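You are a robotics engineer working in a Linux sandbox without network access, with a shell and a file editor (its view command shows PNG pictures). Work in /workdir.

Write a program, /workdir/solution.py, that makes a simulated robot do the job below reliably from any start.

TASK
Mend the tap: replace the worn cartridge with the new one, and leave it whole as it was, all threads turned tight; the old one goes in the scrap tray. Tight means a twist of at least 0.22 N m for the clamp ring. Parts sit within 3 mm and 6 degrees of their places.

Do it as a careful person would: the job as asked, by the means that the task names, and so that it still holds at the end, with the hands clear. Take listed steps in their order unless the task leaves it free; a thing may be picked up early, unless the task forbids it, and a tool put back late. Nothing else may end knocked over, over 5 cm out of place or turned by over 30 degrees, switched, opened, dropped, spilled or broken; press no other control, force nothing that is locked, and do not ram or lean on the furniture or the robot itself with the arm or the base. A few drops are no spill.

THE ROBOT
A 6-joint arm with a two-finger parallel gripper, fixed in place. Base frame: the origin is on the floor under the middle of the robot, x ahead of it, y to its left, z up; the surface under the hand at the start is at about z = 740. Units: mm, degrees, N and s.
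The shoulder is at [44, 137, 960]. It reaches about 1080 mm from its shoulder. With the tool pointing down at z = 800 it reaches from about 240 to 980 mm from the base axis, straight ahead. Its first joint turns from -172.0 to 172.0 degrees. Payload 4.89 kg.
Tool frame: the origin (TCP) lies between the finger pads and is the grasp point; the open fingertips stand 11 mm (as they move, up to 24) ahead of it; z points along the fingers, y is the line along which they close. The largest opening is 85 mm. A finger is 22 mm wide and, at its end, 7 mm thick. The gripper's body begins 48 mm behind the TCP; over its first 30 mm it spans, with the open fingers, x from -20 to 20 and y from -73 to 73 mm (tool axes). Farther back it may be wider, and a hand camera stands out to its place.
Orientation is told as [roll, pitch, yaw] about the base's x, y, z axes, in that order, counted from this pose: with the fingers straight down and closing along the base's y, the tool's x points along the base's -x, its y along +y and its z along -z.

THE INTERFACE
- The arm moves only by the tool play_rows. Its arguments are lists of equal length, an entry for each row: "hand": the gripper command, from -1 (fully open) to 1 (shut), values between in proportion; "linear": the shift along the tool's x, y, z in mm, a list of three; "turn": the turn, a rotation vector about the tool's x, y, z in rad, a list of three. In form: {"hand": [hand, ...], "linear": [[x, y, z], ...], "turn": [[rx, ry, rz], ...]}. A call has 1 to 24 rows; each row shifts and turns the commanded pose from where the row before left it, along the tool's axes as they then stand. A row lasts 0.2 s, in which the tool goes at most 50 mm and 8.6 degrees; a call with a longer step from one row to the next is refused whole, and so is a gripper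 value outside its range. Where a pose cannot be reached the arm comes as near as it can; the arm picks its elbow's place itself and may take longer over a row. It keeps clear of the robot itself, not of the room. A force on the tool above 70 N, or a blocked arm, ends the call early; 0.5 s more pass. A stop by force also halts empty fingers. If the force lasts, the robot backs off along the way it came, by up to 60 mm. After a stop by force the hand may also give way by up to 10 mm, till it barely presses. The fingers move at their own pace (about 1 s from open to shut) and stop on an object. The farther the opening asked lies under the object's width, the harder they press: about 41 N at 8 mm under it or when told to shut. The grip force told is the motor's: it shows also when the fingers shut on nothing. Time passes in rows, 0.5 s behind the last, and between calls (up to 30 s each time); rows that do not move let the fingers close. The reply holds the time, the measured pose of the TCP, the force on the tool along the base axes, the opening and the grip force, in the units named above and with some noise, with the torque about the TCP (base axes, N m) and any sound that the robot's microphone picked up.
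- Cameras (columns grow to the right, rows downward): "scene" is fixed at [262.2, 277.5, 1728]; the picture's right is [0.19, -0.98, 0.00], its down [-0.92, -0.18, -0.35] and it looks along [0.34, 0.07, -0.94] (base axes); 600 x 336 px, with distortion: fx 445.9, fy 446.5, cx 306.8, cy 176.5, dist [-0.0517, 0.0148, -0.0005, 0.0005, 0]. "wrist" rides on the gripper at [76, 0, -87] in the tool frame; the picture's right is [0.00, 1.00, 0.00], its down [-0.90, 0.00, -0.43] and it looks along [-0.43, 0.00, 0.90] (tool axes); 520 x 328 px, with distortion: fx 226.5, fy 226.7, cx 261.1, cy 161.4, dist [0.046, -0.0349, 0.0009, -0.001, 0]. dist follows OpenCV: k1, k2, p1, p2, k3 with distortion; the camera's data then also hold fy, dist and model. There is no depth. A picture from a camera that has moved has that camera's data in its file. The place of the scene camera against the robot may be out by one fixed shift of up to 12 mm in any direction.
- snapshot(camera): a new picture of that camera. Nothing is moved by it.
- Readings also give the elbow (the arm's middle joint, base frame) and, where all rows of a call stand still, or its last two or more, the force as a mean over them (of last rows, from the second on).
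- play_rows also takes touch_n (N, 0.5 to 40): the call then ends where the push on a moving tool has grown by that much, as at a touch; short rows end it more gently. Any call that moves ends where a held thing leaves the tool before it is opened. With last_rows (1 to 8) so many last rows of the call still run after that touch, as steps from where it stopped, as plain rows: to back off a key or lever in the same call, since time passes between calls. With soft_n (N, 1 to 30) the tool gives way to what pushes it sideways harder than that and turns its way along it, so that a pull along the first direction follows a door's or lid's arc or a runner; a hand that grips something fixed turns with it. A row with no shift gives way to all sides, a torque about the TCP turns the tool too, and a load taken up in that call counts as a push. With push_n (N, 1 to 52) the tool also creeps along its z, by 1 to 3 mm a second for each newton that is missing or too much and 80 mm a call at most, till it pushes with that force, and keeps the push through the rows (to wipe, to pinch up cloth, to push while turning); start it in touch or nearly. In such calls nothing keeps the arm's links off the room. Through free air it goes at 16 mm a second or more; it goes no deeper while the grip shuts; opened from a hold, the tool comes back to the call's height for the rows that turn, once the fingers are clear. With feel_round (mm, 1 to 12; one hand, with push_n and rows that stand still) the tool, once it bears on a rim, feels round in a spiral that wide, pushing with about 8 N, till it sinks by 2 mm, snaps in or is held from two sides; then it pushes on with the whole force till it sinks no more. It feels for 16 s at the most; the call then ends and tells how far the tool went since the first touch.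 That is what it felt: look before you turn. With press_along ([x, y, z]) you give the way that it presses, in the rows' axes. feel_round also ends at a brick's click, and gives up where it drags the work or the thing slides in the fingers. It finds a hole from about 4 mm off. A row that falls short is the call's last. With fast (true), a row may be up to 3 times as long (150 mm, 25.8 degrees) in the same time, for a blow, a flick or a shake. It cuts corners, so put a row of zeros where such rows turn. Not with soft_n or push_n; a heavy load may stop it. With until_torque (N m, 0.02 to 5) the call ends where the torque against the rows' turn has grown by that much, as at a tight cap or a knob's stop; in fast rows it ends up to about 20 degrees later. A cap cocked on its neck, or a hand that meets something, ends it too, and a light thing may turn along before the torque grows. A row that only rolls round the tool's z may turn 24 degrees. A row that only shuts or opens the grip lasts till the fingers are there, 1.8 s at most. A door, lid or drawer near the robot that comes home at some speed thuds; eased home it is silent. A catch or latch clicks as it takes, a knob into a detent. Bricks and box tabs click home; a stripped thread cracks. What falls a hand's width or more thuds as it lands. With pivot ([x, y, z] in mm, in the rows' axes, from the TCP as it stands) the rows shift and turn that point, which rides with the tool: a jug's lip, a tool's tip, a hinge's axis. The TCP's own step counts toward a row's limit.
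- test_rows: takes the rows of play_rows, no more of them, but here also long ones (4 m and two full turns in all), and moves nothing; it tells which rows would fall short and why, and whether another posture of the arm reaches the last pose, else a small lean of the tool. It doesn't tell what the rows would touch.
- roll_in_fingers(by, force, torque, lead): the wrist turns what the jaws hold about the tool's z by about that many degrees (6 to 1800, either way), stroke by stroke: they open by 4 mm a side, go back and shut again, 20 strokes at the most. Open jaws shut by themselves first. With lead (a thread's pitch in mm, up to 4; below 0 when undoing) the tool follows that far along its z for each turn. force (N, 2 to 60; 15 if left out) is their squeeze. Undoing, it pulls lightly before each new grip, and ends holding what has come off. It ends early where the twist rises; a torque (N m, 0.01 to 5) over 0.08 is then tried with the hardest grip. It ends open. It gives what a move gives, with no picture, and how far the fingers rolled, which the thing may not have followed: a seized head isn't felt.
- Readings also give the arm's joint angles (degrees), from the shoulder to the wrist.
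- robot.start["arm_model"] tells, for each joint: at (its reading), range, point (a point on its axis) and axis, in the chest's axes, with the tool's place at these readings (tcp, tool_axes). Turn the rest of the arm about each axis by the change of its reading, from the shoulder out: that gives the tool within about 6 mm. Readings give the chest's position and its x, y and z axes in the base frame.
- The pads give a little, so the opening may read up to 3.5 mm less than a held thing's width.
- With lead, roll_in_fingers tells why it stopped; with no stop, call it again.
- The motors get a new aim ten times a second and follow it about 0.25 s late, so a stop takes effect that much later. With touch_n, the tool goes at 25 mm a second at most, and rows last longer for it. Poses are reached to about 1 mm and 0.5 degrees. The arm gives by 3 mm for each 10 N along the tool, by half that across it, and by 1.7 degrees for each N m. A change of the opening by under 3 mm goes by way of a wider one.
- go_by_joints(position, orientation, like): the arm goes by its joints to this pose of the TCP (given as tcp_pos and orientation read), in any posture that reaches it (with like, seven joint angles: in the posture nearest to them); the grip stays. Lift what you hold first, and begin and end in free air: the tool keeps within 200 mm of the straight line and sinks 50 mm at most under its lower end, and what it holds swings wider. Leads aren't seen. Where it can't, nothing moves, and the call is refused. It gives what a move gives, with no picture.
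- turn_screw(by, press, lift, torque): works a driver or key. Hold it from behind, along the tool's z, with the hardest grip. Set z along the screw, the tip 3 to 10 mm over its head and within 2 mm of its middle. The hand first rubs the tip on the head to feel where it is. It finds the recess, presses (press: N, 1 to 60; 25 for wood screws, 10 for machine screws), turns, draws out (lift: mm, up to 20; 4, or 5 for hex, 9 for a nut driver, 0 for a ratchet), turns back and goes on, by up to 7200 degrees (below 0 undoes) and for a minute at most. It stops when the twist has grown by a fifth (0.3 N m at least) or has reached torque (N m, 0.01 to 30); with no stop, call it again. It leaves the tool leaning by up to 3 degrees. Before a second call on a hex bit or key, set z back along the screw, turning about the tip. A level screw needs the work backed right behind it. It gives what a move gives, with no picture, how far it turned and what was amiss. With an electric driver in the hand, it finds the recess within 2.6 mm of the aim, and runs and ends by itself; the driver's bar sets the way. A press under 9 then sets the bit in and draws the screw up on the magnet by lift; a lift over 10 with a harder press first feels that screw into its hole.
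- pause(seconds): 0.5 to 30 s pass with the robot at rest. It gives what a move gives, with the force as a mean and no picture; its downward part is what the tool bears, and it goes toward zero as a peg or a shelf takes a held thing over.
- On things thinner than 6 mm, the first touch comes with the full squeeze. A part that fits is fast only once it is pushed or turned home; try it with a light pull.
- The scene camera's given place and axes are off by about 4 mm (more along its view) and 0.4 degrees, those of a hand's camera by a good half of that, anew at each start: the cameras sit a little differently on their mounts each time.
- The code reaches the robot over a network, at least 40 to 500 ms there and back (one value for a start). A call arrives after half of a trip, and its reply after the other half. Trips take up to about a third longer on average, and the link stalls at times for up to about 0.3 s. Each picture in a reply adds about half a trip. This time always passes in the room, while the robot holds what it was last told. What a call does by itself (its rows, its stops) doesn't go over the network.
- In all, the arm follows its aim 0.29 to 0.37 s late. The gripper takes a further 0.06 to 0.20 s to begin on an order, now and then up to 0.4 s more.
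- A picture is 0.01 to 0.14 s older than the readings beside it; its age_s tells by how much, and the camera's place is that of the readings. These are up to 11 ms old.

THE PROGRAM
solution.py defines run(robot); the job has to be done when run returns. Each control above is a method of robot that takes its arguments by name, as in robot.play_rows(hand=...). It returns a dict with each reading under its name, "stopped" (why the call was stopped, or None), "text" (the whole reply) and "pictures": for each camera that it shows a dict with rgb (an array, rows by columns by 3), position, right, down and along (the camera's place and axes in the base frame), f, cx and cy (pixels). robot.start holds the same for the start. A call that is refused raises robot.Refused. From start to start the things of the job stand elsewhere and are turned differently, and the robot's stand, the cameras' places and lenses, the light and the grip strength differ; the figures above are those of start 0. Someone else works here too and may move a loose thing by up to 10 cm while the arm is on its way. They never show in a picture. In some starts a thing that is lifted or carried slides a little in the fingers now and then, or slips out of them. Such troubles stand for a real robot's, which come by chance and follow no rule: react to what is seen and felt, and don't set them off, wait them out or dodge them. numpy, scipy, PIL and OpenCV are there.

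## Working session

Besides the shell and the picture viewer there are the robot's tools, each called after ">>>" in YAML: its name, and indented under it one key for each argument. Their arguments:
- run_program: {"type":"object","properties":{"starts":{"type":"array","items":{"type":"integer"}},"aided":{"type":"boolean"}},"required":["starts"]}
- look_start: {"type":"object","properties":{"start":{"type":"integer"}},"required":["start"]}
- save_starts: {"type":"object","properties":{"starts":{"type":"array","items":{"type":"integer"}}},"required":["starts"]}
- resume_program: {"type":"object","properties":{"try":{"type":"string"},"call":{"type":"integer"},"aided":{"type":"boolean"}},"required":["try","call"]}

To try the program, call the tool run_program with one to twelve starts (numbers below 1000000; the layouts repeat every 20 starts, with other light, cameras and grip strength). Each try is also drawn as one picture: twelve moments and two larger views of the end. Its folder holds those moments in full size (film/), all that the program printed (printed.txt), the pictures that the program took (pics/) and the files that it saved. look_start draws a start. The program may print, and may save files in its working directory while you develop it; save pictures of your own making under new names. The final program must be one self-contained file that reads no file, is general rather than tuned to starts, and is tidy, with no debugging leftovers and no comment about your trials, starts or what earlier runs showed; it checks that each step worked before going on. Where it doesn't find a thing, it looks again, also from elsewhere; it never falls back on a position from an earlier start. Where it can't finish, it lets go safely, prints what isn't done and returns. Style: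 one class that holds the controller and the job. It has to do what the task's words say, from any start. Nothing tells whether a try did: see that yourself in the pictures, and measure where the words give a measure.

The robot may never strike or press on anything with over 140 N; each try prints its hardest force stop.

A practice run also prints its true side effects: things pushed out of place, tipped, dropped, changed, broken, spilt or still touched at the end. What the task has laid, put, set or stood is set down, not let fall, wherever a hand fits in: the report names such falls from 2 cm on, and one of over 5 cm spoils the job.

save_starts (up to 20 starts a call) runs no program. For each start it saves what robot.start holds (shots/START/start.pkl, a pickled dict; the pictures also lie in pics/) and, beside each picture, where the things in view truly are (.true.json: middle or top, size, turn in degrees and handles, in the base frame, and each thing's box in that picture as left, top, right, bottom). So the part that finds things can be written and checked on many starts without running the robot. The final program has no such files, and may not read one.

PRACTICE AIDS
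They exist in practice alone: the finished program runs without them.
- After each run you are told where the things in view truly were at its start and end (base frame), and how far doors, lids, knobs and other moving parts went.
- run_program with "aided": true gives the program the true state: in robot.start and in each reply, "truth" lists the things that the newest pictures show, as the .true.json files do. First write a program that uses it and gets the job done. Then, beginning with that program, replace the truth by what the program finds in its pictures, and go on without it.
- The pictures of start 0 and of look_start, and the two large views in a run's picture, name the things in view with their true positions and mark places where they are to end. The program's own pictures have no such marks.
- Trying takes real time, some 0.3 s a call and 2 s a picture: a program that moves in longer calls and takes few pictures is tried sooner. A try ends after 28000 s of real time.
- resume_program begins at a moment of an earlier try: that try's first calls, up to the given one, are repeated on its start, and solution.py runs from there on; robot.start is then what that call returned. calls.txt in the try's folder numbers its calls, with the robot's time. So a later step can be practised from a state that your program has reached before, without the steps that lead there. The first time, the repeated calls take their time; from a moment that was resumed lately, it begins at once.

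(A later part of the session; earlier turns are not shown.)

```bash
cd /workdir && cat src/c_vision.py
```

```text
    # ------------------------------------------------------------------ shapes

    @staticmethod
    def sample_shape(thing):
        """Points along a thing's edges, with their directions, and on its faces, with normals."""
        edges, faces = [], []
        for bore, radius, foot, top, colour in thing.tubes:
            def circle(r, gap):
                angle = np.linspace(0, 2 * np.pi, max(6, int(2 * np.pi * r / gap)), endpoint=False)
                return np.c_[np.cos(angle), np.sin(angle), 0 * angle]
            for r, side in [(radius, 1)] + [(bore, -1)] * (bore > 0):
                for z in (foot, top):
                    joined = any(t[2 if z == top else 3] == z and t[0] - 2 < r < t[1] + 2
                                 and abs(r - t[side > 0]) < 2 for t in thing.tubes)
                    if colour and not joined:
                        edges += [(r * u + [0, 0, z], np.cross([0, 0, 1], u))
                                  for u in circle(r, .6 * r ** .5)]
                for z in np.linspace(foot, top, int((top - foot) / 8) + 3)[1:-1]:
                    faces += [(r * u + [0, 0, z], side * u, colour) for u in circle(r, 8)]
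            for r in np.linspace(bore, radius, int((radius - bore) / 6) + 3)[1:-1]:
                for z, side in ((foot, -1), (top, 1)):
                    faces += [(r * u + [0, 0, z], (0, 0, side), colour) for u in circle(r, 7)]
        for x0, x1, half0, half1, foot, top, colour in thing.slabs:
            gap = max(3, half0 / 8)
            corners = np.array([[x0, -half0], [x1, -half1], [x1, half1], [x0, half0]], float)
            for start, end in zip(corners, np.roll(corners, -1, 0)):
                length = np.linalg.norm(end - start)
                along = np.r_[(end - start) / length, 0]
                for x, y in np.linspace(start, end, int(length / gap) + 2)[1:-1]:
                    edges += [((x, y, z), along) for z in (foot, top) if colour]
                    faces.append(((x, y, (foot + top) / 2), np.cross(along, [0, 0, 1]), colour))
            for x in np.arange(x0 + gap, x1, 2 * gap):
                half = np.interp(x, [x0, x1], [half0, half1]) - gap
                for y in np.linspace(-half, half, int(half / gap) + 1):
                    faces += [((x, y, foot), (0, 0, -1), colour), ((x, y, top), (0, 0, 1), colour)]
        if thing.mark:
            faces += [((x + dx, y, thing.mark), (0, 0, 1), colour)
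                      for x, y, colour in MARK for dx in (-3, 0, 3)]
        edge, along = (np.array(column, float) for column in zip(*edges))
        face, normal, colour = (np.array(column) for column in zip(*faces))
        return Record(edge=edge, along=along, face=face, normal=normal, colour=colour.astype(str))

    @staticmethod
    def unhidden(thing, points, eye):
        """Which of a thing's points its own body leaves in sight of the eye (in its frame)."""
        rays = (eye - points) / np.linalg.norm(eye - points, axis=1)[:, None]
        x, y, z = np.moveaxis(points + np.r_[.8:50:1.3, 50:140:4][:, None, None] * rays, -1, 0)
        r = np.hypot(x, y)
        inside = np.zeros(x.shape, bool)
        for bore, radius, foot, top, _ in thing.tubes:
            inside |= (r >= bore) & (r < radius - .2) & (z > foot - .01) & (z < top + .01)
        for x0, x1, half0, half1, foot, top, _ in thing.slabs:
            inside |= ((x > x0) & (x < x1) & (z > foot) & (z < top)
                       & (abs(y) < np.interp(x, [x0, x1], [half0, half1]) - .2))
        return ~inside.any(0)

    @staticmethod
    def finger_reach(opening):
        """How far the fingertips stand ahead of the TCP."""
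        return np.sqrt(57.2 ** 2 - (opening / 2 - 6) ** 2) - 33.1

    def hand_boxes(self, opening):
        """The gripper as boxes in the tool frame: six for the fingers; palm, body, camera, wrist."""
        half, tip = opening / 2, self.finger_reach(opening)
        finger = [((-11, half, tip - 38), (11, half + 7.5, tip)),
                  ((-14, half, tip - 52), (14, half + 24, tip - 26)),
                  ((-20, half, -78), (20, half + 31, tip - 48))]
        other = [((x0, -y1, z0), (x1, -y0, z1)) for (x0, y0, z0), (x1, y1, z1) in finger]
        rest = [((-20, -half, -78), (20, half, -48)), ((-38, -42, -160), (38, 42, -72)),
                ((38, -46, -120), (100, 46, -70)), ((-58, -58, -300), (58, 58, -160))]
        return np.array(finger + other + rest)

    # ---------------------------------------------------------------- pictures

    def look(self, camera='wrist'):
        picture = self.robot.snapshot(camera=camera)['pictures'][camera]
        return self.digest(picture, self.tool() if camera == 'wrist' else None)

    @staticmethod
    def camera_pose(picture):
        axes = np.transpose([picture['right'], picture['down'], picture['along']])
        matrix = pose(picture['position'])
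        matrix[:3, :3] = Rotation.from_matrix(axes).as_matrix()
        return matrix

    def digest(self, picture, tool=None):
        """A view: the picture's edges, its colours against the table's wood, and its camera."""
        light = np.log(picture['rgb'].astype(np.float32) + 6)
        red, green, blue = cv2.split(light)
        woody = (abs(blue - red + .6) < .35) & (abs(green - red + .22) < .2) & (red > 3.9)
        if woody.mean() > .03:
            light -= np.median(light[woody], axis=0)
        smooth = cv2.GaussianBlur(light, (0, 0), .7)
        red, green, blue = cv2.split(smooth)
        cool, pale = blue - red, green - red
        around = cv2.medianBlur(np.uint8(ramp(smooth, -2, 2) * 255), 61) / 255 * 4 - 2
        colours = {
            'blue': ramp(cool, .6, .95),
            'red': ramp(-pale, .15, .4),
            'brass': ramp(-cool, .2, .55) * ramp(pale, -.4, -.25),
            'grey': ramp(cool, .14, .3) * ramp(-cool, -1.1, -.8),
            'dark': ramp(-green, .15, .6) * ramp(cool, .05, .25) * ramp(-cool, -1.1, -.8),
            'odd': ramp(np.linalg.norm(smooth - around, axis=2), .12, .4),
            'wood': ramp(-abs(cool), -.26, -.16) * ramp(-abs(pale), -.16, -.1) * ramp(green, -.9, -.6),
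        }
        dx, dy = (cv2.Sobel(smooth, cv2.CV_32F, *order) / 8 for order in ((1, 0), (0, 1)))
        edges = np.dstack([(dx * dx - dy * dy).sum(2), (2 * dx * dy).sum(2)])
        edges /= np.linalg.norm(edges, axis=2, keepdims=True) + .006
        view = Record(rgb=picture['rgb'].astype(np.float32), smooth=smooth, edges=edges, tool=tool,
                      colours={key: np.float32(value) for key, value in colours.items()},
                      focal=np.array([picture['f'], picture.get('fy', picture['f'])]),
                      middle=np.array([picture['cx'], picture['cy']]) - .5,
                      dist=np.array(picture.get('dist', np.zeros(5)), float),
                      camera=self.camera_pose(picture) if tool is None else tool @ self.mount)
        view.depth = self.screening(view)
        return view

    @staticmethod
    def rays(view, pixels):
        """The directions in which pixels look, in the camera's frame and with a depth of 1."""
        flat = cv2.undistortPoints(((pixels - view.middle) / view.focal)[:, None], np.eye(3), view.dist)
        return np.c_[flat[:, 0], np.ones(len(flat))]

    def screening(self, view):
        """For each pixel, the depth beyond which the fingers or the tap's body hide things."""
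        rows, columns = view.rgb.shape[:2]
        rays = self.rays(view, lattice(np.arange(rows), np.arange(columns))[:, ::-1])
        screens = []
        if view.tool is not None:
            screens.append((view.tool, self.hand_boxes(self.last['opening'])[:6]))
        if self.tap is not None:
            screens.append((self.tap, TAP_BOXES))
        depth = np.full(len(rays), 9e3)
        for frame, boxes in screens:
            local = np.linalg.inv(frame) @ view.camera
            slowness = 1 / (local[:3, :3] @ rays.T + 1e-12)
            for box in boxes:
                near, far = (box - local[:3, 3])[:, :, None] * slowness
                enter, leave = np.minimum(near, far).max(0), np.maximum(near, far).min(0)
                depth = np.where((enter < leave) & (enter > 0), np.minimum(depth, enter), depth)
        return np.float32(depth.reshape(rows, columns))

    @staticmethod
    def project(view, points, placed=np.eye(4), kind=np.float32):
        """Pixel columns, rows and depths of points given in the frame (or frames) placed."""
        local = apply((np.linalg.inv(view.camera) @ placed).astype(kind), np.asarray(points, kind))
        depth = np.maximum(local[..., 2], 1)
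        x, y = np.clip(local[..., 0] / depth, -1.6, 1.6), np.clip(local[..., 1] / depth, -1.6, 1.6)
        k1, k2, p1, p2, k3 = view.dist.tolist()
        (fx, fy), (cx, cy) = view.focal.tolist(), view.middle.tolist()
        rr = x * x + y * y
        bulge = 1 + rr * (k1 + rr * (k2 + rr * k3)) + 2 * (p1 * y + p2 * x)
        return fx * (x * bulge + p2 * rr) + cx, fy * (y * bulge + p1 * rr) + cy, depth

    @staticmethod
    def pick_pixels(image, column, row):
        return cv2.remap(image, np.float32(column), np.float32(row), cv2.INTER_LINEAR)

    @staticmethod
    def keep_news(view, earlier):
        """Blank out of a view all that an earlier one from the same place showed too."""
        block = np.ones((5, 5))
        change = np.maximum(view.smooth - cv2.dilate(earlier.smooth, block),
                            cv2.erode(earlier.smooth, block) - view.smooth).max(2)
        news = cv2.dilate(np.float32(cv2.blur(change.clip(0, .3), (3, 3)) > .12), np.ones((11, 11)))
        view.edges *= news[..., None]
        view.colours = {key: shade * news for key, shade in view.colours.items()}

    def overhead(self, view, colour, middle, reach, height):
        """A colour's map over a level square, its cells' places, and which of them are in sight."""
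        span = np.arange(-reach, reach + 1, CELL)
        cells = (lattice(span, span, [0]) + [middle[0], middle[1], height]).reshape(len(span), -1, 3)
        column, row, depth = self.project(view, cells)
        seen = self.pick_pixels(cv2.erode(view.depth, np.ones((7, 7))), column, row) > depth
        return self.pick_pixels(view.colours[colour], column, row) * seen, cells, seen

    # ------------------------------------------------------ shapes in pictures

    def expect(self, view, name, placed):
        """What a thing should show in a view: its edges' directions and its coloured points."""
        thing, shape = THINGS[name], self.shapes[name]
        eye = (np.linalg.inv(placed) @ view.camera)[:3, 3]
        edge, along = [shape.edge], [shape.along]
        for _, radius, foot, top, colour in thing.tubes:
            if colour and np.hypot(*eye[:2]) > radius:
                swing = np.arccos(radius / np.hypot(*eye[:2]))
                angle, z = lattice(np.arctan2(eye[1], eye[0]) + [swing, -swing],
                                   np.arange(foot + 1.5, top, 3)).T
                edge.append(np.c_[radius * np.cos(angle), radius * np.sin(angle), z])
                along.append(np.tile([0, 0, 1], (len(z), 1)))
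        edge, along = np.vstack(edge), np.vstack(along)
        shown = self.unhidden(thing, edge, eye)
        edge, along = edge[shown], along[shown]
        here, there = (self.project(view, points, placed) for points in (edge, edge + along))
        run = (there[0] - here[0]) + 1j * (there[1] - here[1])
        across = -run ** 2 / (abs(run) * abs(run).mean() + 1e-9)
        rays = (shape.face - eye) / np.linalg.norm(shape.face - eye, axis=1)[:, None]
        facing = -(rays * shape.normal).sum(1)
        mirrored = (rays + 2 * facing[:, None] * shape.normal) @ placed[2, :3]
        # Chrome is grey only where it mirrors what is above; elsewhere it shows the wood.
        shown = (facing > .3) & (shape.colour != 'None') & ((shape.colour != 'grey') | (mirrored > .2))
        shown[shown] = self.unhidden(thing, shape.face[shown], eye)
        patches = {}
        for colour in set(shape.colour[shown]):
            points = shape.face[shown & (shape.colour == colour)]
            patches[colour] = points[::len(points) // 50 + 1]
        return Record(edge=edge, across=np.c_[across.real, across.imag], patches=patches)

    def likeness(self, view, expected, poses):
        """How well each pose agrees with the view, from about 0 to 1."""
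        def mean(image, points, weigh):
            column, row, depth = self.project(view, points, poses)
            seen = self.pick_pixels(view.depth, column, row) > depth - 2
            total = (weigh(self.pick_pixels(image, column, row)) * seen).sum(1)
            return total / np.maximum(seen.sum(1), .6 * len(points))
        edges = mean(view.edges, expected.edge, lambda found: (found * expected.across).sum(-1))
        colours = [mean(view.colours[colour], points, lambda found: found)
                   for colour, points in expected.patches.items()]
        weights = [min(len(points), 12) for points in expected.patches.values()]
        return .7 * edges + .3 * (np.average(colours, axis=0, weights=weights) if colours else 0)

    def refine(self, views, name, placed, spread, frame=np.eye(4), draws=200):
        """The best pose nearby, and its likeness. spread: x, y, z and turns, in frame's axes."""
        pivot = frame.copy()
        pivot[:3, 3] = apply(placed, [[0, 0, getattr(THINGS[name], 'grip', 0) / 2]])[0]
        inner = np.linalg.inv(pivot) @ placed
        random = np.random.default_rng(0)
        best, scatter = np.zeros(6), np.diag(np.float64(spread))
        for _ in range(8):
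            steps = best + np.vstack([np.zeros(6), random.normal(size=(draws, len(scatter))) @ scatter])
            poses = pivot @ nudges(steps) @ inner
            scores = np.mean([self.likeness(view, self.expect(view, name, poses[0]), poses)
                              for view in views], axis=0)
            elite = np.argsort(-scores)[:14]
            best, scatter = steps[elite[0]], (steps[elite] - steps[elite[0]]) / 3.7
            draws = 200
        return Record(pose=poses[elite[0]], score=float(scores[elite[0]]))

    def stances(self, name):
        """The ways in which a thing can rest on a level surface, as poses about its middle."""
        thing = THINGS[name]
        turns = np.arange(0, 360, 12)
        if name in ('tap', 'tray'):
            return {'upright': [pose(yaw=yaw) for yaw in turns[:30 if name == 'tap' else 15]]}
        height, radius = thing.tubes[-1][3], thing.tubes[0][1]
        over = pose((0, 0, height), roll=180)
        if name == 'lever':
            sides = [pose((0, 0, radius), pitch=-9) @ pose(roll=roll) @ pose((0, 0, -height / 2))
                     for roll in (90, -90)]
            return {'upright': [pose(yaw=yaw) for yaw in turns],
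                    'over': [pose(yaw=yaw) @ over for yaw in turns],
                    'lying': [pose(yaw=yaw) @ side for yaw in turns for side in sides]}
        lying = [pose((0, 0, radius), yaw, 90) @ pose((0, 0, -height / 2)) for yaw in turns]
        return {'upright': [pose()], 'lying': lying, **({'over': [over]} if height < 40 else {})}

    def search(self, view, name, middle, reach, stances=None):
        """Fits of a thing resting within reach of a point: one for each stance, the best first."""
        step = 2.2 * np.linalg.norm(view.camera[:3, 3] - middle) / view.focal[0]
        span = np.arange(-(reach // step), reach // step + 1) * step
        steps = lattice(span, span, [0], [0], [0], [0])
        if name not in ('tap', 'tray'):
            steps[:, 2] = np.minimum(self.ground(middle + steps[:, :3]), self.table + 20) - middle[2]
        shifts = nudges(steps)
        fits = []
        for stance, starts in (stances or self.stances(name)).items():
            rough = []
            for start in starts:
                placed = pose(middle) @ start
                scores = self.likeness(view, self.expect(view, name, placed), shifts @ placed)
                rough.append((scores.max(), shifts[scores.argmax()] @ placed))
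            spread = [step, step, 0, 0, 0, 5 * (name in ('lever', 'tray', 'tap') or stance == 'lying')]
            fits.append(max((self.refine([view], name, placed, spread)
                             for _, placed in sorted(rough, key=lambda item: -item[0])[:3]),
                            key=lambda fit: fit.score))
            fits[-1].stance = stance
        return sorted(fits, key=lambda fit: -fit.score)

    def blobs(self, view, name, middle, reach, count):
        """Places, the likeliest first, where the table shows a patch of a thing's size and colour."""
        size, height = {'tap': (110, 17), 'tray': (90, 15)}.get(name, (30, 22))
        shade, cells, _ = self.overhead(view, THINGS[name].colour, middle, reach, self.table + height)
        rating = cv2.blur(shade, (size // CELL,) * 2) - cv2.blur(shade, (2 * size // CELL + 5,) * 2)
        rating[self.ground(cells) > self.table + 20] = 0
        cells[..., 2] = self.table
        places = []
        while len(places) < count and rating.max() > .1:
            places.append(cells.reshape(-1, 3)[rating.argmax()])
            rating[np.linalg.norm((cells - places[-1])[..., :2], axis=2) < size + 5] = 0
        return places
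```

```bash
cd /workdir && cat src/d_scene.py
```

```text
    # --------------------------------------------------------------- the place

    def find_tap(self):
        """Find the tap in the scene picture or else by looking round, and confirm it from above."""
        round_trip = [550 * np.array([np.cos(a), np.sin(a)]) for a in np.radians([30, -20, -70, 80])]
        for place in [None] + round_trip:
            views = [self.look('scene')]
            if place is not None:
                views.append(self.view_from(place, HIGH, bearing(place)))
            leads = [self.search(view, 'tap', blob, 45)[0] for view in views
                     for blob in self.blobs(view, 'tap', (200, 0), 1000, 5)
                     if 300 < np.linalg.norm(blob[:2]) < 1000]
            for lead in sorted(leads, key=lambda fit: -fit.score)[:2]:
                view = self.view_from(lead.pose[:3, 3], HIGH, heading(lead.pose))
                fit = self.search(view, 'tap', lead.pose[:3, 3], 45)[0]
                lever = raised(fit.pose, THINGS['lever'].seat)
                if fit.score > THINGS['tap'].sure and self.mark_pixels(view, lever) is not None:
                    self.tap = fit.pose
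                    return
        raise RuntimeError('the tap was not found')

    def mark_pixels(self, view, lever):
        """The middles of the red and the blue mark on the lever, or None if they don't show."""
        red, green, blue = cv2.split(view.rgb)
        rows, columns = np.indices(red.shape)
        u, v, depth = self.project(view, [(x, y, THINGS['lever'].mark) for x, y, _ in MARK], lever)
        near = np.hypot(columns - u.mean(), rows - v.mean()) < 14 * view.focal[0] / depth[0]
        pixels = []
        for colour, shade in (('red', red - np.maximum(green, blue) - abs(green - blue) / 2),
                              ('blue', blue - red)):
            if (view.colours[colour] * near).max() < .15:
                return None
            weight = np.clip(shade * near / (shade * near).max() - .3, 0, .4)
            pixels.append(ndimage.center_of_mass(weight)[::-1])
        pixels = np.array(pixels)
        return pixels if (pixels[0] - pixels[1]) @ [u[0] - u[1], v[0] - v[1]] > 0 else None

    def by_mark(self, view, lever):
        """The lever's pose, shifted on its level so that its mark is where the view shows it."""
        pixels = self.mark_pixels(view, lever)
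        if pixels is None:
            return lever
        ray = view.camera[:3, :3] @ self.rays(view, pixels).mean(0)
        sight = apply(lever, [[MARK[0][0], 0, THINGS['lever'].mark]])[0] - view.camera[:3, 3]
        return pose(ray * sight[2] / ray[2] - sight) @ lever

    def plate_pixels(self, view, tap, reach):
        """Points of the plate's top edge, the pixels where they show, and the normals there."""
        sides = np.repeat([[1, 0, 0], [-1, 0, 0], [0, 1, 0], [0, -1, 0]], 25, axis=0)
        along = np.cross([0, 0, 1], sides)
        points = (sides + along * np.tile(np.linspace(-.9, .9, 25), 4)[:, None] + [0, 0, 1]) * PLATE
        here, there = (np.transpose(self.project(view, p, tap)[:2]) for p in (points, points + along))
        normals = (there - here)[:, ::-1] * [-1, 1] / np.linalg.norm(there - here, axis=1)[:, None]
        offsets = np.arange(-reach - 3, reach + 3.1, .25)
        crossings = here[:, None] + offsets[:, None] * normals[:, None]
        strip = self.pick_pixels(view.rgb, crossings[..., 0], crossings[..., 1])
        warmth = 1.5 * strip[..., 0] - strip[..., 2]
        rise = (np.roll(warmth, -3, 1) - np.roll(warmth, 3, 1)) * (abs(offsets) <= reach)
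        peak = np.clip(rise.argmax(1), 10, len(offsets) - 11)
        inner, outer = (strip[np.arange(len(peak)), peak + shift] for shift in (-10, 10))
        weight = np.maximum(rise - rise.max(1)[:, None] / 2, 0) * (abs(offsets - offsets[peak, None]) < 2)
        eye = (np.linalg.inv(tap) @ view.camera)[:3, 3]
        darker = np.log((outer + 6) / (inner + 6))
        good = ((((eye - points) * sides).sum(1) < 0) & (outer[:, 0] > 1.25 * outer[:, 2]) & (inner[:, 0] > 0)
                & (darker[:, 0] > .4) & (darker[:, 0] > darker[:, 2] + .2) & (weight.sum(1) > 0))
        shift = (weight[good] @ offsets) / weight[good].sum(1)
        return points[good], here[good] + shift[:, None] * normals[good], normals[good]

    def calibrate(self, views):
        """Fit the tap's pose and the hand camera's mount to the plate's edges and the lever's mark."""
        mount, tap = self.mount, self.tap
        mark = [(x, y, THINGS['tap'].mark) for x, y, _ in MARK]

        def adopt(change):
            self.mount = mount @ nudges(change[None, :6])[0]
            self.tap = tap @ pose(change[6:9], change[9])
            for view in views:
                view.camera = view.tool @ self.mount

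        def misfit(change, sightings):
            adopt(change)
            terms = [change * [.03, .03, .03, .3, .3, .3, 0, 0, .5, 0]]
            for view, (points, pixels, normals), spots in sightings:
                shown = np.transpose(self.project(view, [*points, *mark], self.tap, float)[:2])
                terms.append(((shown[:-2] - pixels) * normals).sum(1))
                if spots is not None:
                    terms.append(2 * (shown[-2:] - spots).ravel())
            return np.concatenate(terms)

        change = np.zeros(10)
        for reach in (9, 4, 2):
            sightings = [(view, self.plate_pixels(view, self.tap, reach),
                          self.mark_pixels(view, self.seat('lever'))) for view in views]
            fit = optimize.least_squares(misfit, change, args=(sightings,), loss='soft_l1', f_scale=.3)
            change = fit.x
            adopt(change)
        if len(fit.fun) < 100 or np.median(abs(fit.fun)) > .4:
            self.mount, self.tap = mount, None
            raise RuntimeError('the tap could not be measured')
        self.table = self.tap[2, 3]

    def measure_tap(self):
        """Find the tap and measure it, and the hand's camera with it, from several sides."""
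        self.find_tap()
        sight = (self.mount @ [0, 0, 197, 1])[:3]
        views = []
        for yaw, pitch in ((0, 0), (-80, 0), (-80, 20), (0, -20), (80, 0)):
            tool = self.tap @ pose((0, 0, 90), yaw, pitch) @ FLIP @ pose(-sight)
            if self.reachable(tool):
                self.move(tool)
                views.append(self.look())
        self.calibrate(views)

    def look_round(self):
        """Pictures of the table from high up, from one place after another."""
        places = [(0, 0, 0), (-20, -220, 0), (-250, -130, 0), (-250, 130, 0), (-20, 220, 0)]
        return [self.view_from(place, HIGH, heading(self.tap)) for place in apply(self.tap, places)]

    def survey(self):
        """Map the bare table and the big things on it, and find the tray and the new cartridge."""
        views = self.first_views = self.look_round()
        wood = np.any([self.overhead(view, 'wood', self.tap[:2, 3], MAP, self.table)[0] > .5
                       for view in views], axis=0)
        self.bare = CELL * ndimage.distance_transform_edt(~ndimage.binary_opening(~wood))
        span = np.arange(-MAP, MAP + 1, CELL)
        cells = (lattice(span, span) + self.tap[:2, 3])
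        # The tap and the tray are big too, but their shapes are known.
        known = np.linalg.norm(cells - self.tap[:2, 3], axis=1).reshape(wood.shape) < 105
        for view in views:
            red = self.overhead(view, 'red', self.tap[:2, 3], MAP, self.table)[0] > .5
            known |= ndimage.binary_dilation(ndimage.binary_opening(red, iterations=3), iterations=2) & ~wood
        core = CELL * ndimage.distance_transform_edt(~wood & ~known) > 28
        big = CELL * ndimage.distance_transform_edt(~core) <= 28
        self.relief = np.minimum(2 * CELL * ndimage.distance_transform_edt(big), 280)
        for name in ('tray', 'new'):
            fits = self.sightings(views, name)
            if fits:
                self.places[name] = fits[0]
            else:
                self.locate(name)

    def map_at(self, image, places):
        cell = np.round((places[..., :2] - self.tap[:2, 3] + MAP) / CELL).astype(int)
        return image[tuple(np.moveaxis(np.clip(cell, 0, len(image) - 1), -1, 0))]

    def inside(self, placed, places, half_sides):
        """Which places lie over a rectangle about a pose."""
        return (abs(((places - placed[:3, 3]) @ placed[:3, :3])[..., :2]) < half_sides).all(-1)

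    def ground(self, places):
        """The height of what a thing would rest on at these places."""
        height = np.zeros(places.shape[:-1])
        if self.relief is not None:
            height = np.maximum(self.map_at(self.relief, places) - 16, 0)
            height = np.where(self.inside(self.tap, places, PLATE[:2]), 18, height)
        if 'tray' in self.places:
            height = np.where(self.inside(self.places['tray'].pose, places, (62, 47)), 4, height)
        return self.table + height

    def obstacles(self, small=True, without=None, floor=0):
        """A tree of points on the things in the way, from a height over the table up."""
        clouds = [np.zeros((0, 3))]
        if self.relief is not None:
            rows, columns = np.nonzero((self.relief > 0) & (np.indices(self.relief.shape).sum(0) % 2 == 0))
            cells = np.c_[rows * CELL - MAP, columns * CELL - MAP, self.relief[rows, columns]]
            clouds.append(cells + self.tap[:3, 3])
        if small:
            body = np.vstack([self.shapes['tap'].face, self.shapes['tap'].edge])
            clouds.append(apply(self.tap, body[body[:, 2] < THINGS['lever'].seat]))
            clouds += [apply(self.seat(name), self.shapes[name].face) for name in self.fitted]
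            for name, found in self.places.items():
                shape = self.shapes[name]
                if name != without:
                    clouds.append(apply(found.pose, shape.edge if name == 'tray' else shape.face))
        points = np.vstack(clouds)
        return spatial.cKDTree(points[points[:, 2] >= self.table + floor])

    def room(self, tools, opening, obstacles):
        """How near the hand and the part in it come to the obstacles at these poses (40 at the most)."""
        clouds = [apply(self.in_hand, self.shapes[self.held].face[::3])] if self.held else []
        for low, high in self.hand_boxes(opening):
            gap = 8 if high[2] > -30 else 16
            points = lattice(*(np.linspace(a, b, int((b - a) / gap) + 2) for a, b in zip(low, high)))
            clouds.append(points[((points == low) | (points == high)).any(1)])
        points = apply(np.array(tools), np.vstack(clouds))
        return min(obstacles.query(points, distance_upper_bound=40)[0].min(), 40)

    def choose(self, plans, obstacles, enough):
        """The first plan whose way is within reach and has room enough, or else the roomiest in reach."""
        tight = []
        for plan in plans:
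            if all(abs(self.as_aim(tool)[3] - easy_yaw(tool[:3, 3])) < 158 for tool in plan.way):
                plan.room = self.room(plan.way, plan.opening, obstacles)
                if plan.room < enough:
                    tight.append(plan)
                elif self.reachable(*plan.way):
                    return plan
        for plan in sorted(tight, key=lambda plan: -round(plan.room / 2))[:30]:
            if self.reachable(*plan.way):
                return plan
        raise RuntimeError('no way within reach was found')

    def spots(self, margin):
        """Places where the table is bare this far round: near the hand, far from edges and the spout."""
        wood, _, seen = self.overhead(self.overview, 'wood', self.tap[:2, 3], MAP, self.table)
        taken = ndimage.binary_opening(seen & (wood < .3), iterations=2)
        bare = np.minimum(CELL * ndimage.distance_transform_edt(~taken), self.bare)
        span = np.arange(-360, 361, 24)
        grid = lattice(span, span, [0])
        places = apply(self.tap, grid)
        distance = np.linalg.norm(places[:, :2], axis=1)
        free = (self.map_at(bare, places) > margin) & (abs(distance - 630) < 230)
        for name, found in self.places.items():
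            points = apply(found.pose, self.shapes[name].edge[::4])
            free &= spatial.distance.cdist(places[:, :2], points[:, :2]).min(1) > margin
        to_edge = self.map_at(CELL * ndimage.distance_transform_edt(self.relief == 0), places)
        cost = (np.linalg.norm(places[:, :2] - self.aim[:2], axis=1) + .3 * abs(distance - 600)
                + .5 * np.maximum(220 - to_edge, 0) + 60 * ((grid[:, 0] < 0) & (abs(grid[:, 1]) < 70)))
        return places[free][np.argsort(cost[free])][:60]

    # ------------------------------------------------------------ loose things

    def sightings(self, views, name):
        """Fits of a thing at the places where these views show its colour, the best first."""
        fits = [self.search(view, name, blob, 55 if name == 'lever' else 30)[0]
                for view in views for blob in self.blobs(view, name, self.tap[:3, 3], MAP, 6)
                if not self.accounted(blob, name)]
        distinct = []
        for fit in sorted(fits, key=lambda fit: -fit.score):
            if fit.score > .35 and self.on_table(fit) and all(
                    np.linalg.norm(fit.pose[:2, 3] - other.pose[:2, 3]) > 30 for other in distinct):
                distinct.append(fit)
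        return distinct

    def on_table(self, fit):
        """Whether a fit is over the table, and not beyond its edge or a picture on the leaflet."""
        return self.map_at(self.relief, fit.pose[:3, 3]) < 20

    def accounted(self, place, name):
        """Whether another part is known to stand at this place."""
        return any(np.linalg.norm((apply(found.pose, self.shapes[other].face) - place)[:, :2], axis=1).min() < 8
                   for other, found in self.places.items() if other not in (name, 'tray'))

    def seat(self, name):
        return raised(self.tap, THINGS[name].seat)

    def doubt(self, views, name, placed):
        """What to take off a lever's likeness if its mark shows and shouldn't, or the other way round."""
        if name != 'lever':
            return 0
        shows, facing = False, []
        for view in views:
            column, row, _ = self.project(view, lattice(*[np.arange(-21, 22, 2)] * 2, [24])[None], placed)
            shows |= min(self.pick_pixels(view.colours[colour], column, row).max()
                         for colour in ('red', 'blue')) > .2
            eye = view.camera[:3, 3] - placed[:3, 3]
            facing.append(eye @ placed[:3, 2] / np.linalg.norm(eye))
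        return .15 * (max(facing) < 0 if shows else max(facing) > .6)

    def on_tap(self, name, askew=False):
        """Look at the tap from above. Gives the best fit of a part in its seat, or else askew over it."""
        view = self.view_from(self.tap[:3, 3], CLEAR, heading(self.tap))
        seat, turn = self.seat(name), name == 'lever'
        fits = [self.refine([view], name, seat, [0, 0, 2, 0, 0, 3 * turn], frame=self.tap)]
        if askew:
            perches = [(3, 0), (9, -25), (9, -48)] if turn else [(3, 0), (15, 0), (30, 0)]
            fits += [self.refine([view], name, seat @ pose((0, 0, height), yaw, pitch),
                                 [3, 3, 5, 8, 8, 12 * turn], frame=self.tap, draws=600)
                     for height, pitch in perches for yaw in SWINGS[:12 if turn else 1]]
        for index, fit in enumerate(fits):
            off = middle_of(name, fit.pose) - middle_of(name, seat)
            possible = np.hypot(*off[:2]) < 20 and off[2] > -6
            fit.score = possible * (fit.score - self.doubt([view], name, fit.pose) - .06 * (index > 0))
            fit.stance = 'fitted'
        return max(fits, key=lambda fit: fit.score)

    def confirm(self, name, last):
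        """The fit of a thing that still stands upright at its last place, or None."""
        place = np.r_[last.pose[:2, 3], self.table]
        view = self.view_from(place, CLEAR, heading(last.pose if name == 'lever' else self.tap))
        fit = self.search(view, name, place, 20, {'upright': [pose(yaw=heading(last.pose))]})[0]
        stayed = np.linalg.norm(fit.pose[:2, 3] - place[:2]) < 12
        fit.score -= self.doubt([view], name, fit.pose)
        return fit if stayed and fit.score > THINGS[name].sure else None

    def inspect(self, name, lead):
        """Look at a lead from two sides. Gives the thing's fit, however it lies or leans, or None."""
        place = np.r_[lead.pose[:2, 3], self.table]
        views = [self.view_from(place, CLEAR, heading(self.tap))]
        fits = self.search(views[0], name, place, 40)
        if fits[0].score < .4:
            return None
        aside = 110 if self.aim[3] < easy_yaw(place) else -110
        views.append(self.view_from(fits[0].pose[:3, 3], CLEAR, self.aim[3] + aside))
        fits += self.search(views[1], name, place, 40)
        rated = []
        for fit in fits:
            for spread, handicap in (([2, 2, 0, 0, 0, 3], 0), ([2, 2, 3, 6, 6, 4], .06)):
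                better = self.refine(views, name, fit.pose, spread, draws=600)
                rated.append(Record(pose=better.pose, stance=fit.stance,
                                    score=better.score - handicap - self.doubt(views, name, better.pose)))
        fit = max(rated, key=lambda fit: fit.score)
        return fit if fit.score > THINGS[name].sure - .12 and self.on_table(fit) else None

    def leads(self, name, last):
        """Where a loose thing may be: at its last place, or wherever a look round shows its like."""
        if last and last.stance != 'upright':
            yield last
        views = self.look_round()
        if name not in ('tray', 'new'):
            for view, earlier in zip(views, self.first_views):
                self.keep_news(view, earlier)
        yield from self.sightings(views, name)[:4]
        yield from self.sightings([self.look('scene')], name)[:2]

    def locate(self, name):
        """Where a thing is now, on the tap or off it."""
        if name in self.fitted:
            return Record(pose=self.seat(name), stance='fitted')
        last, perched, fit = self.places.pop(name, None), None, None
        if last and last.stance == 'upright':
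            fit = self.confirm(name, last)
        if not last and name != 'tray':
            perched = self.on_tap(name, askew=True)
            if perched.score > THINGS[name].sure:
                return perched
        fit = fit or next(filter(None, (self.inspect(name, lead) for lead in self.leads(name, last))), None)
        if fit:
            self.places[name] = fit
            return fit
        if perched and perched.score > THINGS[name].sure - .18:
            return perched
        raise RuntimeError(f'the {THINGS[name].title} was not found')
```

```bash
cd /workdir && cat dev.py p4.py mk.sh sm.py lg.sh pv.py ed.py; ls runs | tail -30
```

```text
# ======================================================================= development harness
import pickle, time, traceback, builtins
np.set_printoptions(suppress=True, linewidth=250, precision=1)
def log(*a):
    with open('log.txt', 'a') as f: builtins.print(*a, file=f)
def print(*a):
    log('>>>>', *a)
    if not str(a[0]).startswith('Done'): builtins.print(*a)
class Proxy:
    def __init__(s, r): s.r = r; s.start = r.start; s.Refused = r.Refused; s.n = 0; s.m = None; s.drop = None; s.calls = 0
    def test_rows(s, **k):
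        s.calls += 1; o = s.r.test_rows(**k)
        if 'fall short' in o['text']: log('      test: short', o['text'][:140].replace('\n', ' '))
        return o
    def play_rows(s, **k):
        s.calls += 1
        if s.drop and s.m.held == s.drop[0] and s.drop[1](s.m) and len(k['hand']) > 3:
            log('      INJECTED DROP', s.m.held); s.drop = s.drop[2] if len(s.drop) > 2 else None
            j = len(k['hand']) // 3; k['hand'] = k['hand'][:j] + [1 - min(s.m.last['opening'] + 14, 85) / 42.5] * (len(k['hand']) - j)
        o = s.r.play_rows(**k)
        ex = [l for l in o['text'].split('\n') if not l.startswith(('t:', 'tcp_pos', 'orientation', 'wrist_force', 'torque:', 'opening', 'finger_force', 'joint', 'elbow', 'chest', 'mean force', 'stops so far'))]
        ex = [e.replace('the force on the tool changed by as much as was asked', 'TOUCH').split('; the commanded')[0][:200] for e in ex]
        p = np.array(o['tcp_pos']); m = s.m
        if m.tap is not None: p = (np.linalg.inv(m.tap) @ np.r_[p, 1])[:3]
        log('      #%d' % s.calls, len(k['hand']), {a: b for a, b in k.items() if a not in ('hand', 'linear', 'turn')} or '', 't', o['t'], p, o['orientation'], 'F', o['wrist_force'], 'Tz', o['torque'][2], 'w', o['opening'], o['finger_force'], ex or '')
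        return o
    def snapshot(s, camera):
        s.calls += 1; o = s.r.snapshot(camera=camera); s.n += 1; m = s.m
        pickle.dump(dict(pic=o['pictures'][camera], p=m.tool()[:3, 3], R=m.tool()[:3, :3], truth=o.get('truth'), opening=m.last['opening'], held=m.held, in_hand=m.in_hand), open('x_%03d.pkl' % s.n, 'wb'))
        log('      #%d picture' % s.calls, s.n, camera, [(t['name'][:6], (np.linalg.inv(m.tap) @ np.r_[t['centre'], 1])[:3].round(1).tolist(), t['yaw'], t['tilt']) for t in o.get('truth') or [] if m.tap is not None and 'tilt' in t and 'centre' in t and any(w in t['name'] for w in ('lever', 'dome', 'ring', 'cartr'))] or '')
        return o
class Dev(TapMender):
    def show(s, f):
        if f is None: return 'None'
        r = np.linalg.inv(s.tap) @ f.pose if s.tap is not None else f.pose
        return '%s %.2f %s yaw %.1f tilt %.0f' % (getattr(f, 'stance', ''), getattr(f, 'score', 0), r[:3, 3], heading(r), np.degrees(np.arccos(np.clip(r[2, 2], -1, 1))))
    def locate(s, name):
        log('  locate', name); f = super().locate(name); log('  located', name, s.show(f)); return f
    def inspect(s, name, lead):
        log('   inspect', name, s.show(lead)); f = super().inspect(name, lead); log('   ->', s.show(f)); return f
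    def confirm(s, name, lead):
        f = super().confirm(name, lead); log('   confirm', name, s.show(f)); return f
    def doubt(s, *a):
        d = super().doubt(*a)
        if d: log('     doubt')
        return d
    def on_tap(s, name, **k):
        f = super().on_tap(name, **k); log('   on_tap', name, s.show(f)); return f
    def search(s, *a, **k):
        s.deep = getattr(s, 'deep', 0) + 1; f = super().search(*a, **k); s.deep -= 1
        log('     search', a[1], ' | '.join(s.show(x) for x in f)); return f
    def refine(s, views, name, placed, *a, **k):
        f = super().refine(views, name, placed, *a, **k)
        if not getattr(s, 'deep', 0):
            px = np.hypot(*np.subtract(*[s.project(views[0], [[0, 0, getattr(THINGS[name], 'grip', 8) - 8]], e)[:2] for e in (f.pose, placed)])).mean()
            log('     refine', name, len(views), s.show(f), 'px %.1f' % px)
        return f
    def choose(s, plans, obstacles, enough):
        n = [0]
        def counted():
            for q in plans: n[0] += 1; yield q
        q = super().choose(counted(), obstacles, enough); a = s.as_aim(q.way[2])
        log('    choose after', n[0], 'room %.0f' % q.room, (np.linalg.inv(s.tap) @ q.way[2])[:3, 3], a[3:], getattr(q, 'tilt', ''), getattr(q, 'width', '')); return q
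    def by_mark(s, view, lever):
        q = super().by_mark(view, lever); log('     by_mark', (np.linalg.inv(s.tap) @ q)[:3, 3]); return q
    def survey(s):
        super().survey(); pickle.dump((s.mount, s.tap), open('cal2.pkl', 'wb')); pickle.dump((s.bare, s.relief, {k: vars(v) for k, v in s.places.items()}), open('map.pkl', 'wb'))
        log('  tap', s.tap[:3, 3], heading(s.tap), {k: s.show(v) for k, v in s.places.items()})
    def back_off(s):
        log(traceback.format_exc()[-700:]); super().back_off()
    def screw_on(s):
        try: super().screw_on()
        finally: log('  threaded', s.threaded)
def run(robot):
    p = Proxy(robot); m = p.m = Dev(p)
    if 'plan' in globals(): plan(p, m)
    t0 = time.process_time()
    try: m.mend()
    finally: log('end t', m.last['t'], 'cpu %.0f' % (time.process_time() - t0), 'calls', p.calls, 'pictures', p.n)
def plan(p, m):
    rng = np.random.default_rng(int(p.start['pictures']['scene']['f'] * 1000) + SEED)
    def retry(f, *a):
        for k in range(5):
            try: f(*a); return True
            except (RuntimeError, p.Refused) as e: log('>>>> trouble', a, e); m.back_off()
        return False
    def drop(name):
        m.fetch(name)
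        yaw = easy_yaw(m.aim) + rng.uniform(-80, 80)
        if name == 'lever': pitch, roll, h = rng.uniform(-25, 55), rng.choice([-1, 1]) * rng.uniform(35, 55), rng.uniform(110, 150)
        else: pitch, roll, h = rng.uniform(40, 55), 0, rng.uniform(55, 75) + 25 * (name == 'new')
        place = m.spots(110)[0]
        m.travel(pose(place + [0, 0, 190], yaw) @ FLIP); m.move(pose(place + [0, 0, h], yaw, pitch, roll) @ FLIP)
        m.held = None; m.fingers(80); m.play([m.aim] * 8); m.rise(CLEAR); log('>>>> DROPPED', name)
    def mend():
        m.measure_tap(); m.survey()
        for name in NAMES:
            if not retry(drop, name): log('>>>> RESULT no drop', name); continue
            t = m.last['t']; ok = retry(m.stand_up, name); log('>>>> RESULT', name, ok, round(m.last['t'] - t))
            if not ok and name == 'lever': return
    m.mend = mend
SEED = 0
NAMES = ['lever', 'lever', 'new', 'dome', 'lever']
#!/bin/bash
# mk.sh final | dev [plan file]
cd /workdir; cat src/a_head.py src/b_motion.py src/c_vision.py src/d_scene.py src/e_job.py > solution.py
if [ "$1" = dev ]; then cat dev.py $2 >> solution.py; fi
python -c "import ast;ast.parse(open('solution.py').read())"; wc -l solution.py
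import sys,re,glob
# sm.py pattern : story of each try
for d in sorted(glob.glob('runs/'+sys.argv[1])):
    out=[]; pic=''
    for l in open(d+'/log.txt'):
        m=re.search(r'picture (\d+)',l)
        if m: pic=m.group(1)
        if l.startswith('>>>>') and not l.startswith('>>>> Done'):
            out.append(('\n   ' if 'DROP' in l or 'Trying' in l else '')+re.sub(r"trouble \(.*?\) |Trying to .*?: the|; the comm.*",'',l[5:].strip())[:60]+'@'+pic)
        elif l.startswith('  located') and (len(sys.argv)<3 or ' upright' not in l and 'fitted 0.00' not in l):
            w=l.split(); t=int(w[-1]); out.append('%s:%s%s%s'%(w[1][0],w[2][0].upper(),w[3][1:],'/%d'%t if t not in(0,90,180) else ''))
    print(d[9:],' '.join(out))
#!/bin/bash
# lg.sh log from to : compact view
sed -n "/$2/,/$3/p" $1/log.txt | grep -vE '^ +(File|raise|self\.|steps|return|\^|~|if |for |view|fit|tilt|f =|v,|log|try|hover|i =)|^Traceback|^$' | grep -E "${4:-.}" | sed -E "s/\('(new ca|worn c|clamp |dome c|tap le)'/(\1/g" | cut -c1-${5:-170}
import sys,pickle,cv2,numpy as np
# pv.py cols run:n,n,n ...
L=[]
for a in sys.argv[2:]:
    r,ns=a.split(':')
    for n in ns.split(','):
        d=pickle.load(open(f'runs/{r}/x_{int(n):03d}.pkl','rb')); im=d['pic']['rgb'][:328,:520,::-1]; g=np.log(.45)/np.log(np.median(im)/255); im=(255*(im/255)**min(g,1)).astype(np.uint8)[:,50:470].copy()
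        cv2.putText(im,f'{r[4:]} {n}',(3,14),0,.5,(0,255,255),1); L.append(im)
c=int(sys.argv[1])
while len(L)%c: L.append(L[0]*0)
cv2.imwrite('v/a.png',np.vstack([np.hstack(L[i:i+c]) for i in range(0,len(L),c)]))
def sub(f,a,b):
    f='src/'+{'a':'a_head','b':'b_motion','c':'c_vision','d':'d_scene','e':'e_job'}[f]+'.py'
    s=open(f).read(); assert s.count(a)==1,(f,s.count(a),a); open(f,'w').write(s.replace(a,b))
def between(f,a,b,new):
    f='src/'+{'a':'a_head','b':'b_motion','c':'c_vision','d':'d_scene','e':'e_job'}[f]+'.py'
    s=open(f).read(); assert s.count(a)==1,(f,a); i=s.index(a); j=s.index(b,i) if b else len(s); open(f,'w').write(s[:i]+new+s[j:])
018_start8
018_start9
019_start64
019_start65
019_start66
019_start67
019_start68
019_start69
019_start70
019_start71
019_start72
019_start73
019_start74
019_start75
020_start65
020_start68
020_start69
020_start70
020_start71
020_start74
021_start60
021_start61
021_start62
021_start63
021_start65
021_start69
021_start72
021_start76
021_start77
021_start78
```

```bash
cd /workdir && python sm.py '021_*' | cut -c1-420
```

```text
start60 l:F.00 l:U.67 the lever slipped out of the fingers@15 l:O.68 the lever slipped out of the fingers@26 l:O.69 l:O.72 l:U.70 the lever slipped out of the fingers@41 l:L.46/84 no way within reach was found@49 l:U.47/57 no way within reach was found@51 RESULT no drop lever@51 l:U.66 the arm was stopped (a pose is out of reach)@62 l:U.67 the arm was stopped (a pose is out of reach)@64 l:U.66 
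   DROPPED lever@66 l:O.69 the lever slipped out of the fingers@75 l:O.69 the lever slipped out of the fingers@86 the arm was stopped (a pose is out of reach)@94 l:O.71 the lever slipped out of the fingers@105 l:O.71 l:U.70 RESULT lever True 513@116 n:U.77 
   DROPPED new@118 n:U.78 RESULT new True 36@126 d:F.00 d:U.79 the dome cover slipped out of the fingers@129 d:U.78 
   DROPPED dome@138 d:O.72 d:L.62 d:U.77 RESULT dome True 129@153 l:U.75 
   DROPPED lever@155 l:O.74 the lever slipped out of the fingers@166 l:O.73 l:U.69 RESULT lever True 261@179
start61 l:F.00 l:U.71 
   DROPPED lever@15 l:L.63 l:U.66 RESULT lever True 109@26 l:U.76 
   DROPPED lever@28 row 1 steps farther than a row can; nothing moved@28 row 1 steps farther than a row can; nothing moved@28 row 1 steps farther than a row can; nothing moved@28 row 1 steps farther than a row can; nothing moved@28 row 1 steps farther than a row can; nothing moved@28 RESULT lever False 16@28
start62 l:F.00 l:U.69 
   DROPPED lever@15 l:O.65 l:U.70 RESULT lever True 109@26 l:U.72 the lever is not where it was seen@28 l:U.71 l:U.68 
   DROPPED lever@39 l:O.66 l:O.68 l:U.67 RESULT lever True 144@53 n:U.71 
   DROPPED new@55 n:U.71 RESULT new True 28@63 d:F.00 d:U.79 
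   DROPPED dome@66 d:L.57 d:L.56 d:U.78 RESULT dome True 107@79 l:U.75 
   DROPPED lever@81 l:U.68 RESULT lever True 60@89
start63 l:F.00 l:U.70 
   DROPPED lever@15 l:L.58 l:U.64 RESULT lever True 110@26 l:U.64 the lever is not where it was seen@28 l:L.46/81 the lever is not between the fingers@37 a pose is out of reach@45 l:U.70 
   DROPPED lever@56 l:U.69 RESULT lever True 63@64 n:U.69 
   DROPPED new@66 n:U.73 RESULT new True 32@74 d:F.00 d:U.77 
   DROPPED dome@77 d:O.77 d:L.56 d:U.77 RESULT dome True 125@90 l:U.75 
   DROPPED lever@92 l:O.58 l:O.71 l:U.65 RESULT lever True 158@106
start65 l:F.00 l:U.71 
   DROPPED lever@15 l:U.65 RESULT lever True 63@23 l:U.73 
   DROPPED lever@25 l:U.65 RESULT lever True 64@33 n:U.79 
   DROPPED new@35 n:U.78 RESULT new True 34@43 d:F.00 d:U.78 
   DROPPED dome@46 d:L.62 d:U.77 RESULT dome True 85@56 l:U.81 
   DROPPED lever@58 row 1 steps farther than a row can; nothing moved@58 row 1 steps farther than a row can; nothing moved@58 row 1 steps farther than a row can; nothing moved@58 row 1 steps farther than a row can; nothing moved@58 row 1 steps farther than a row can; nothing moved@58 RESULT lever False 23@58
start69 l:F.00 l:U.69 
   DROPPED lever@15 l:U.60 RESULT lever True 72@23 l:U.70 
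   DROPPED lever@25 l:O.68 l:U.66 RESULT lever True 142@36 n:U.74 
   DROPPED new@38 n:U.72 RESULT new True 39@46 d:F.00 d:U.79 
   DROPPED dome@49 d:O.77 d:L.55 d:U.78 RESULT dome True 139@62 l:U.69 
   DROPPED lever@64 l:O.74 l:U.69 RESULT lever True 138@75
start72 l:F.00 l:U.72 
   DROPPED lever@15 row 1 steps farther than a row can; nothing moved@15 row 1 steps farther than a row can; nothing moved@15 row 1 steps farther than a row can; nothing moved@15 row 1 steps farther than a row can; nothing moved@15 row 1 steps farther than a row can; nothing moved@15 RESULT lever False 30@15
start76 l:F.00 l:U.72 
   DROPPED lever@15 l:U.67 RESULT lever True 62@23 l:U.73 l:U.70 the lever is not where it was seen@27 l:U.71 
   DROPPED lever@36 l:U.67 RESULT lever True 62@44 n:U.74 
   DROPPED new@46 n:U.75 RESULT new True 31@54 d:F.00 d:U.78 
   DROPPED dome@57 d:L.53 d:L.63 d:U.77 RESULT dome True 120@71 l:U.70 l:U.68 
   DROPPED lever@75 l:O.71 l:U.69 RESULT lever True 123@86
start77 l:F.00 the lever slipped out of the fingers@13 l:L.46 no way within reach was found@23 l:U.63 
   DROPPED lever@33 l:O.67 the fingers met something on their way to the lever@42 l:O.66 the fingers met something on their way to the lever@45 l:O.66 the fingers met something on their way to the lever@48 l:O.67 the fingers met something on their way to the lever@51 l:O.66 the fingers met something on their way to the lever@54 RESULT lever False 226@54
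start78 l:F.00 l:U.70 
   DROPPED lever@15 l:O.65 l:U.71 RESULT lever True 119@26 l:U.75 
   DROPPED lever@28 l:O.72 l:U.69 RESULT lever True 131@39 n:U.72 
   DROPPED new@42 n:U.72 RESULT new True 34@50 d:F.00 d:U.77 
   DROPPED dome@53 d:U.79 RESULT dome True 40@61 l:U.71 the arm was stopped (a pose is out of reach)@63 l:U.69 
   DROPPED lever@65 l:O.72 the arm was stopped (a pose is out of reach)@74 l:U.66 RESULT lever True 186@82
```

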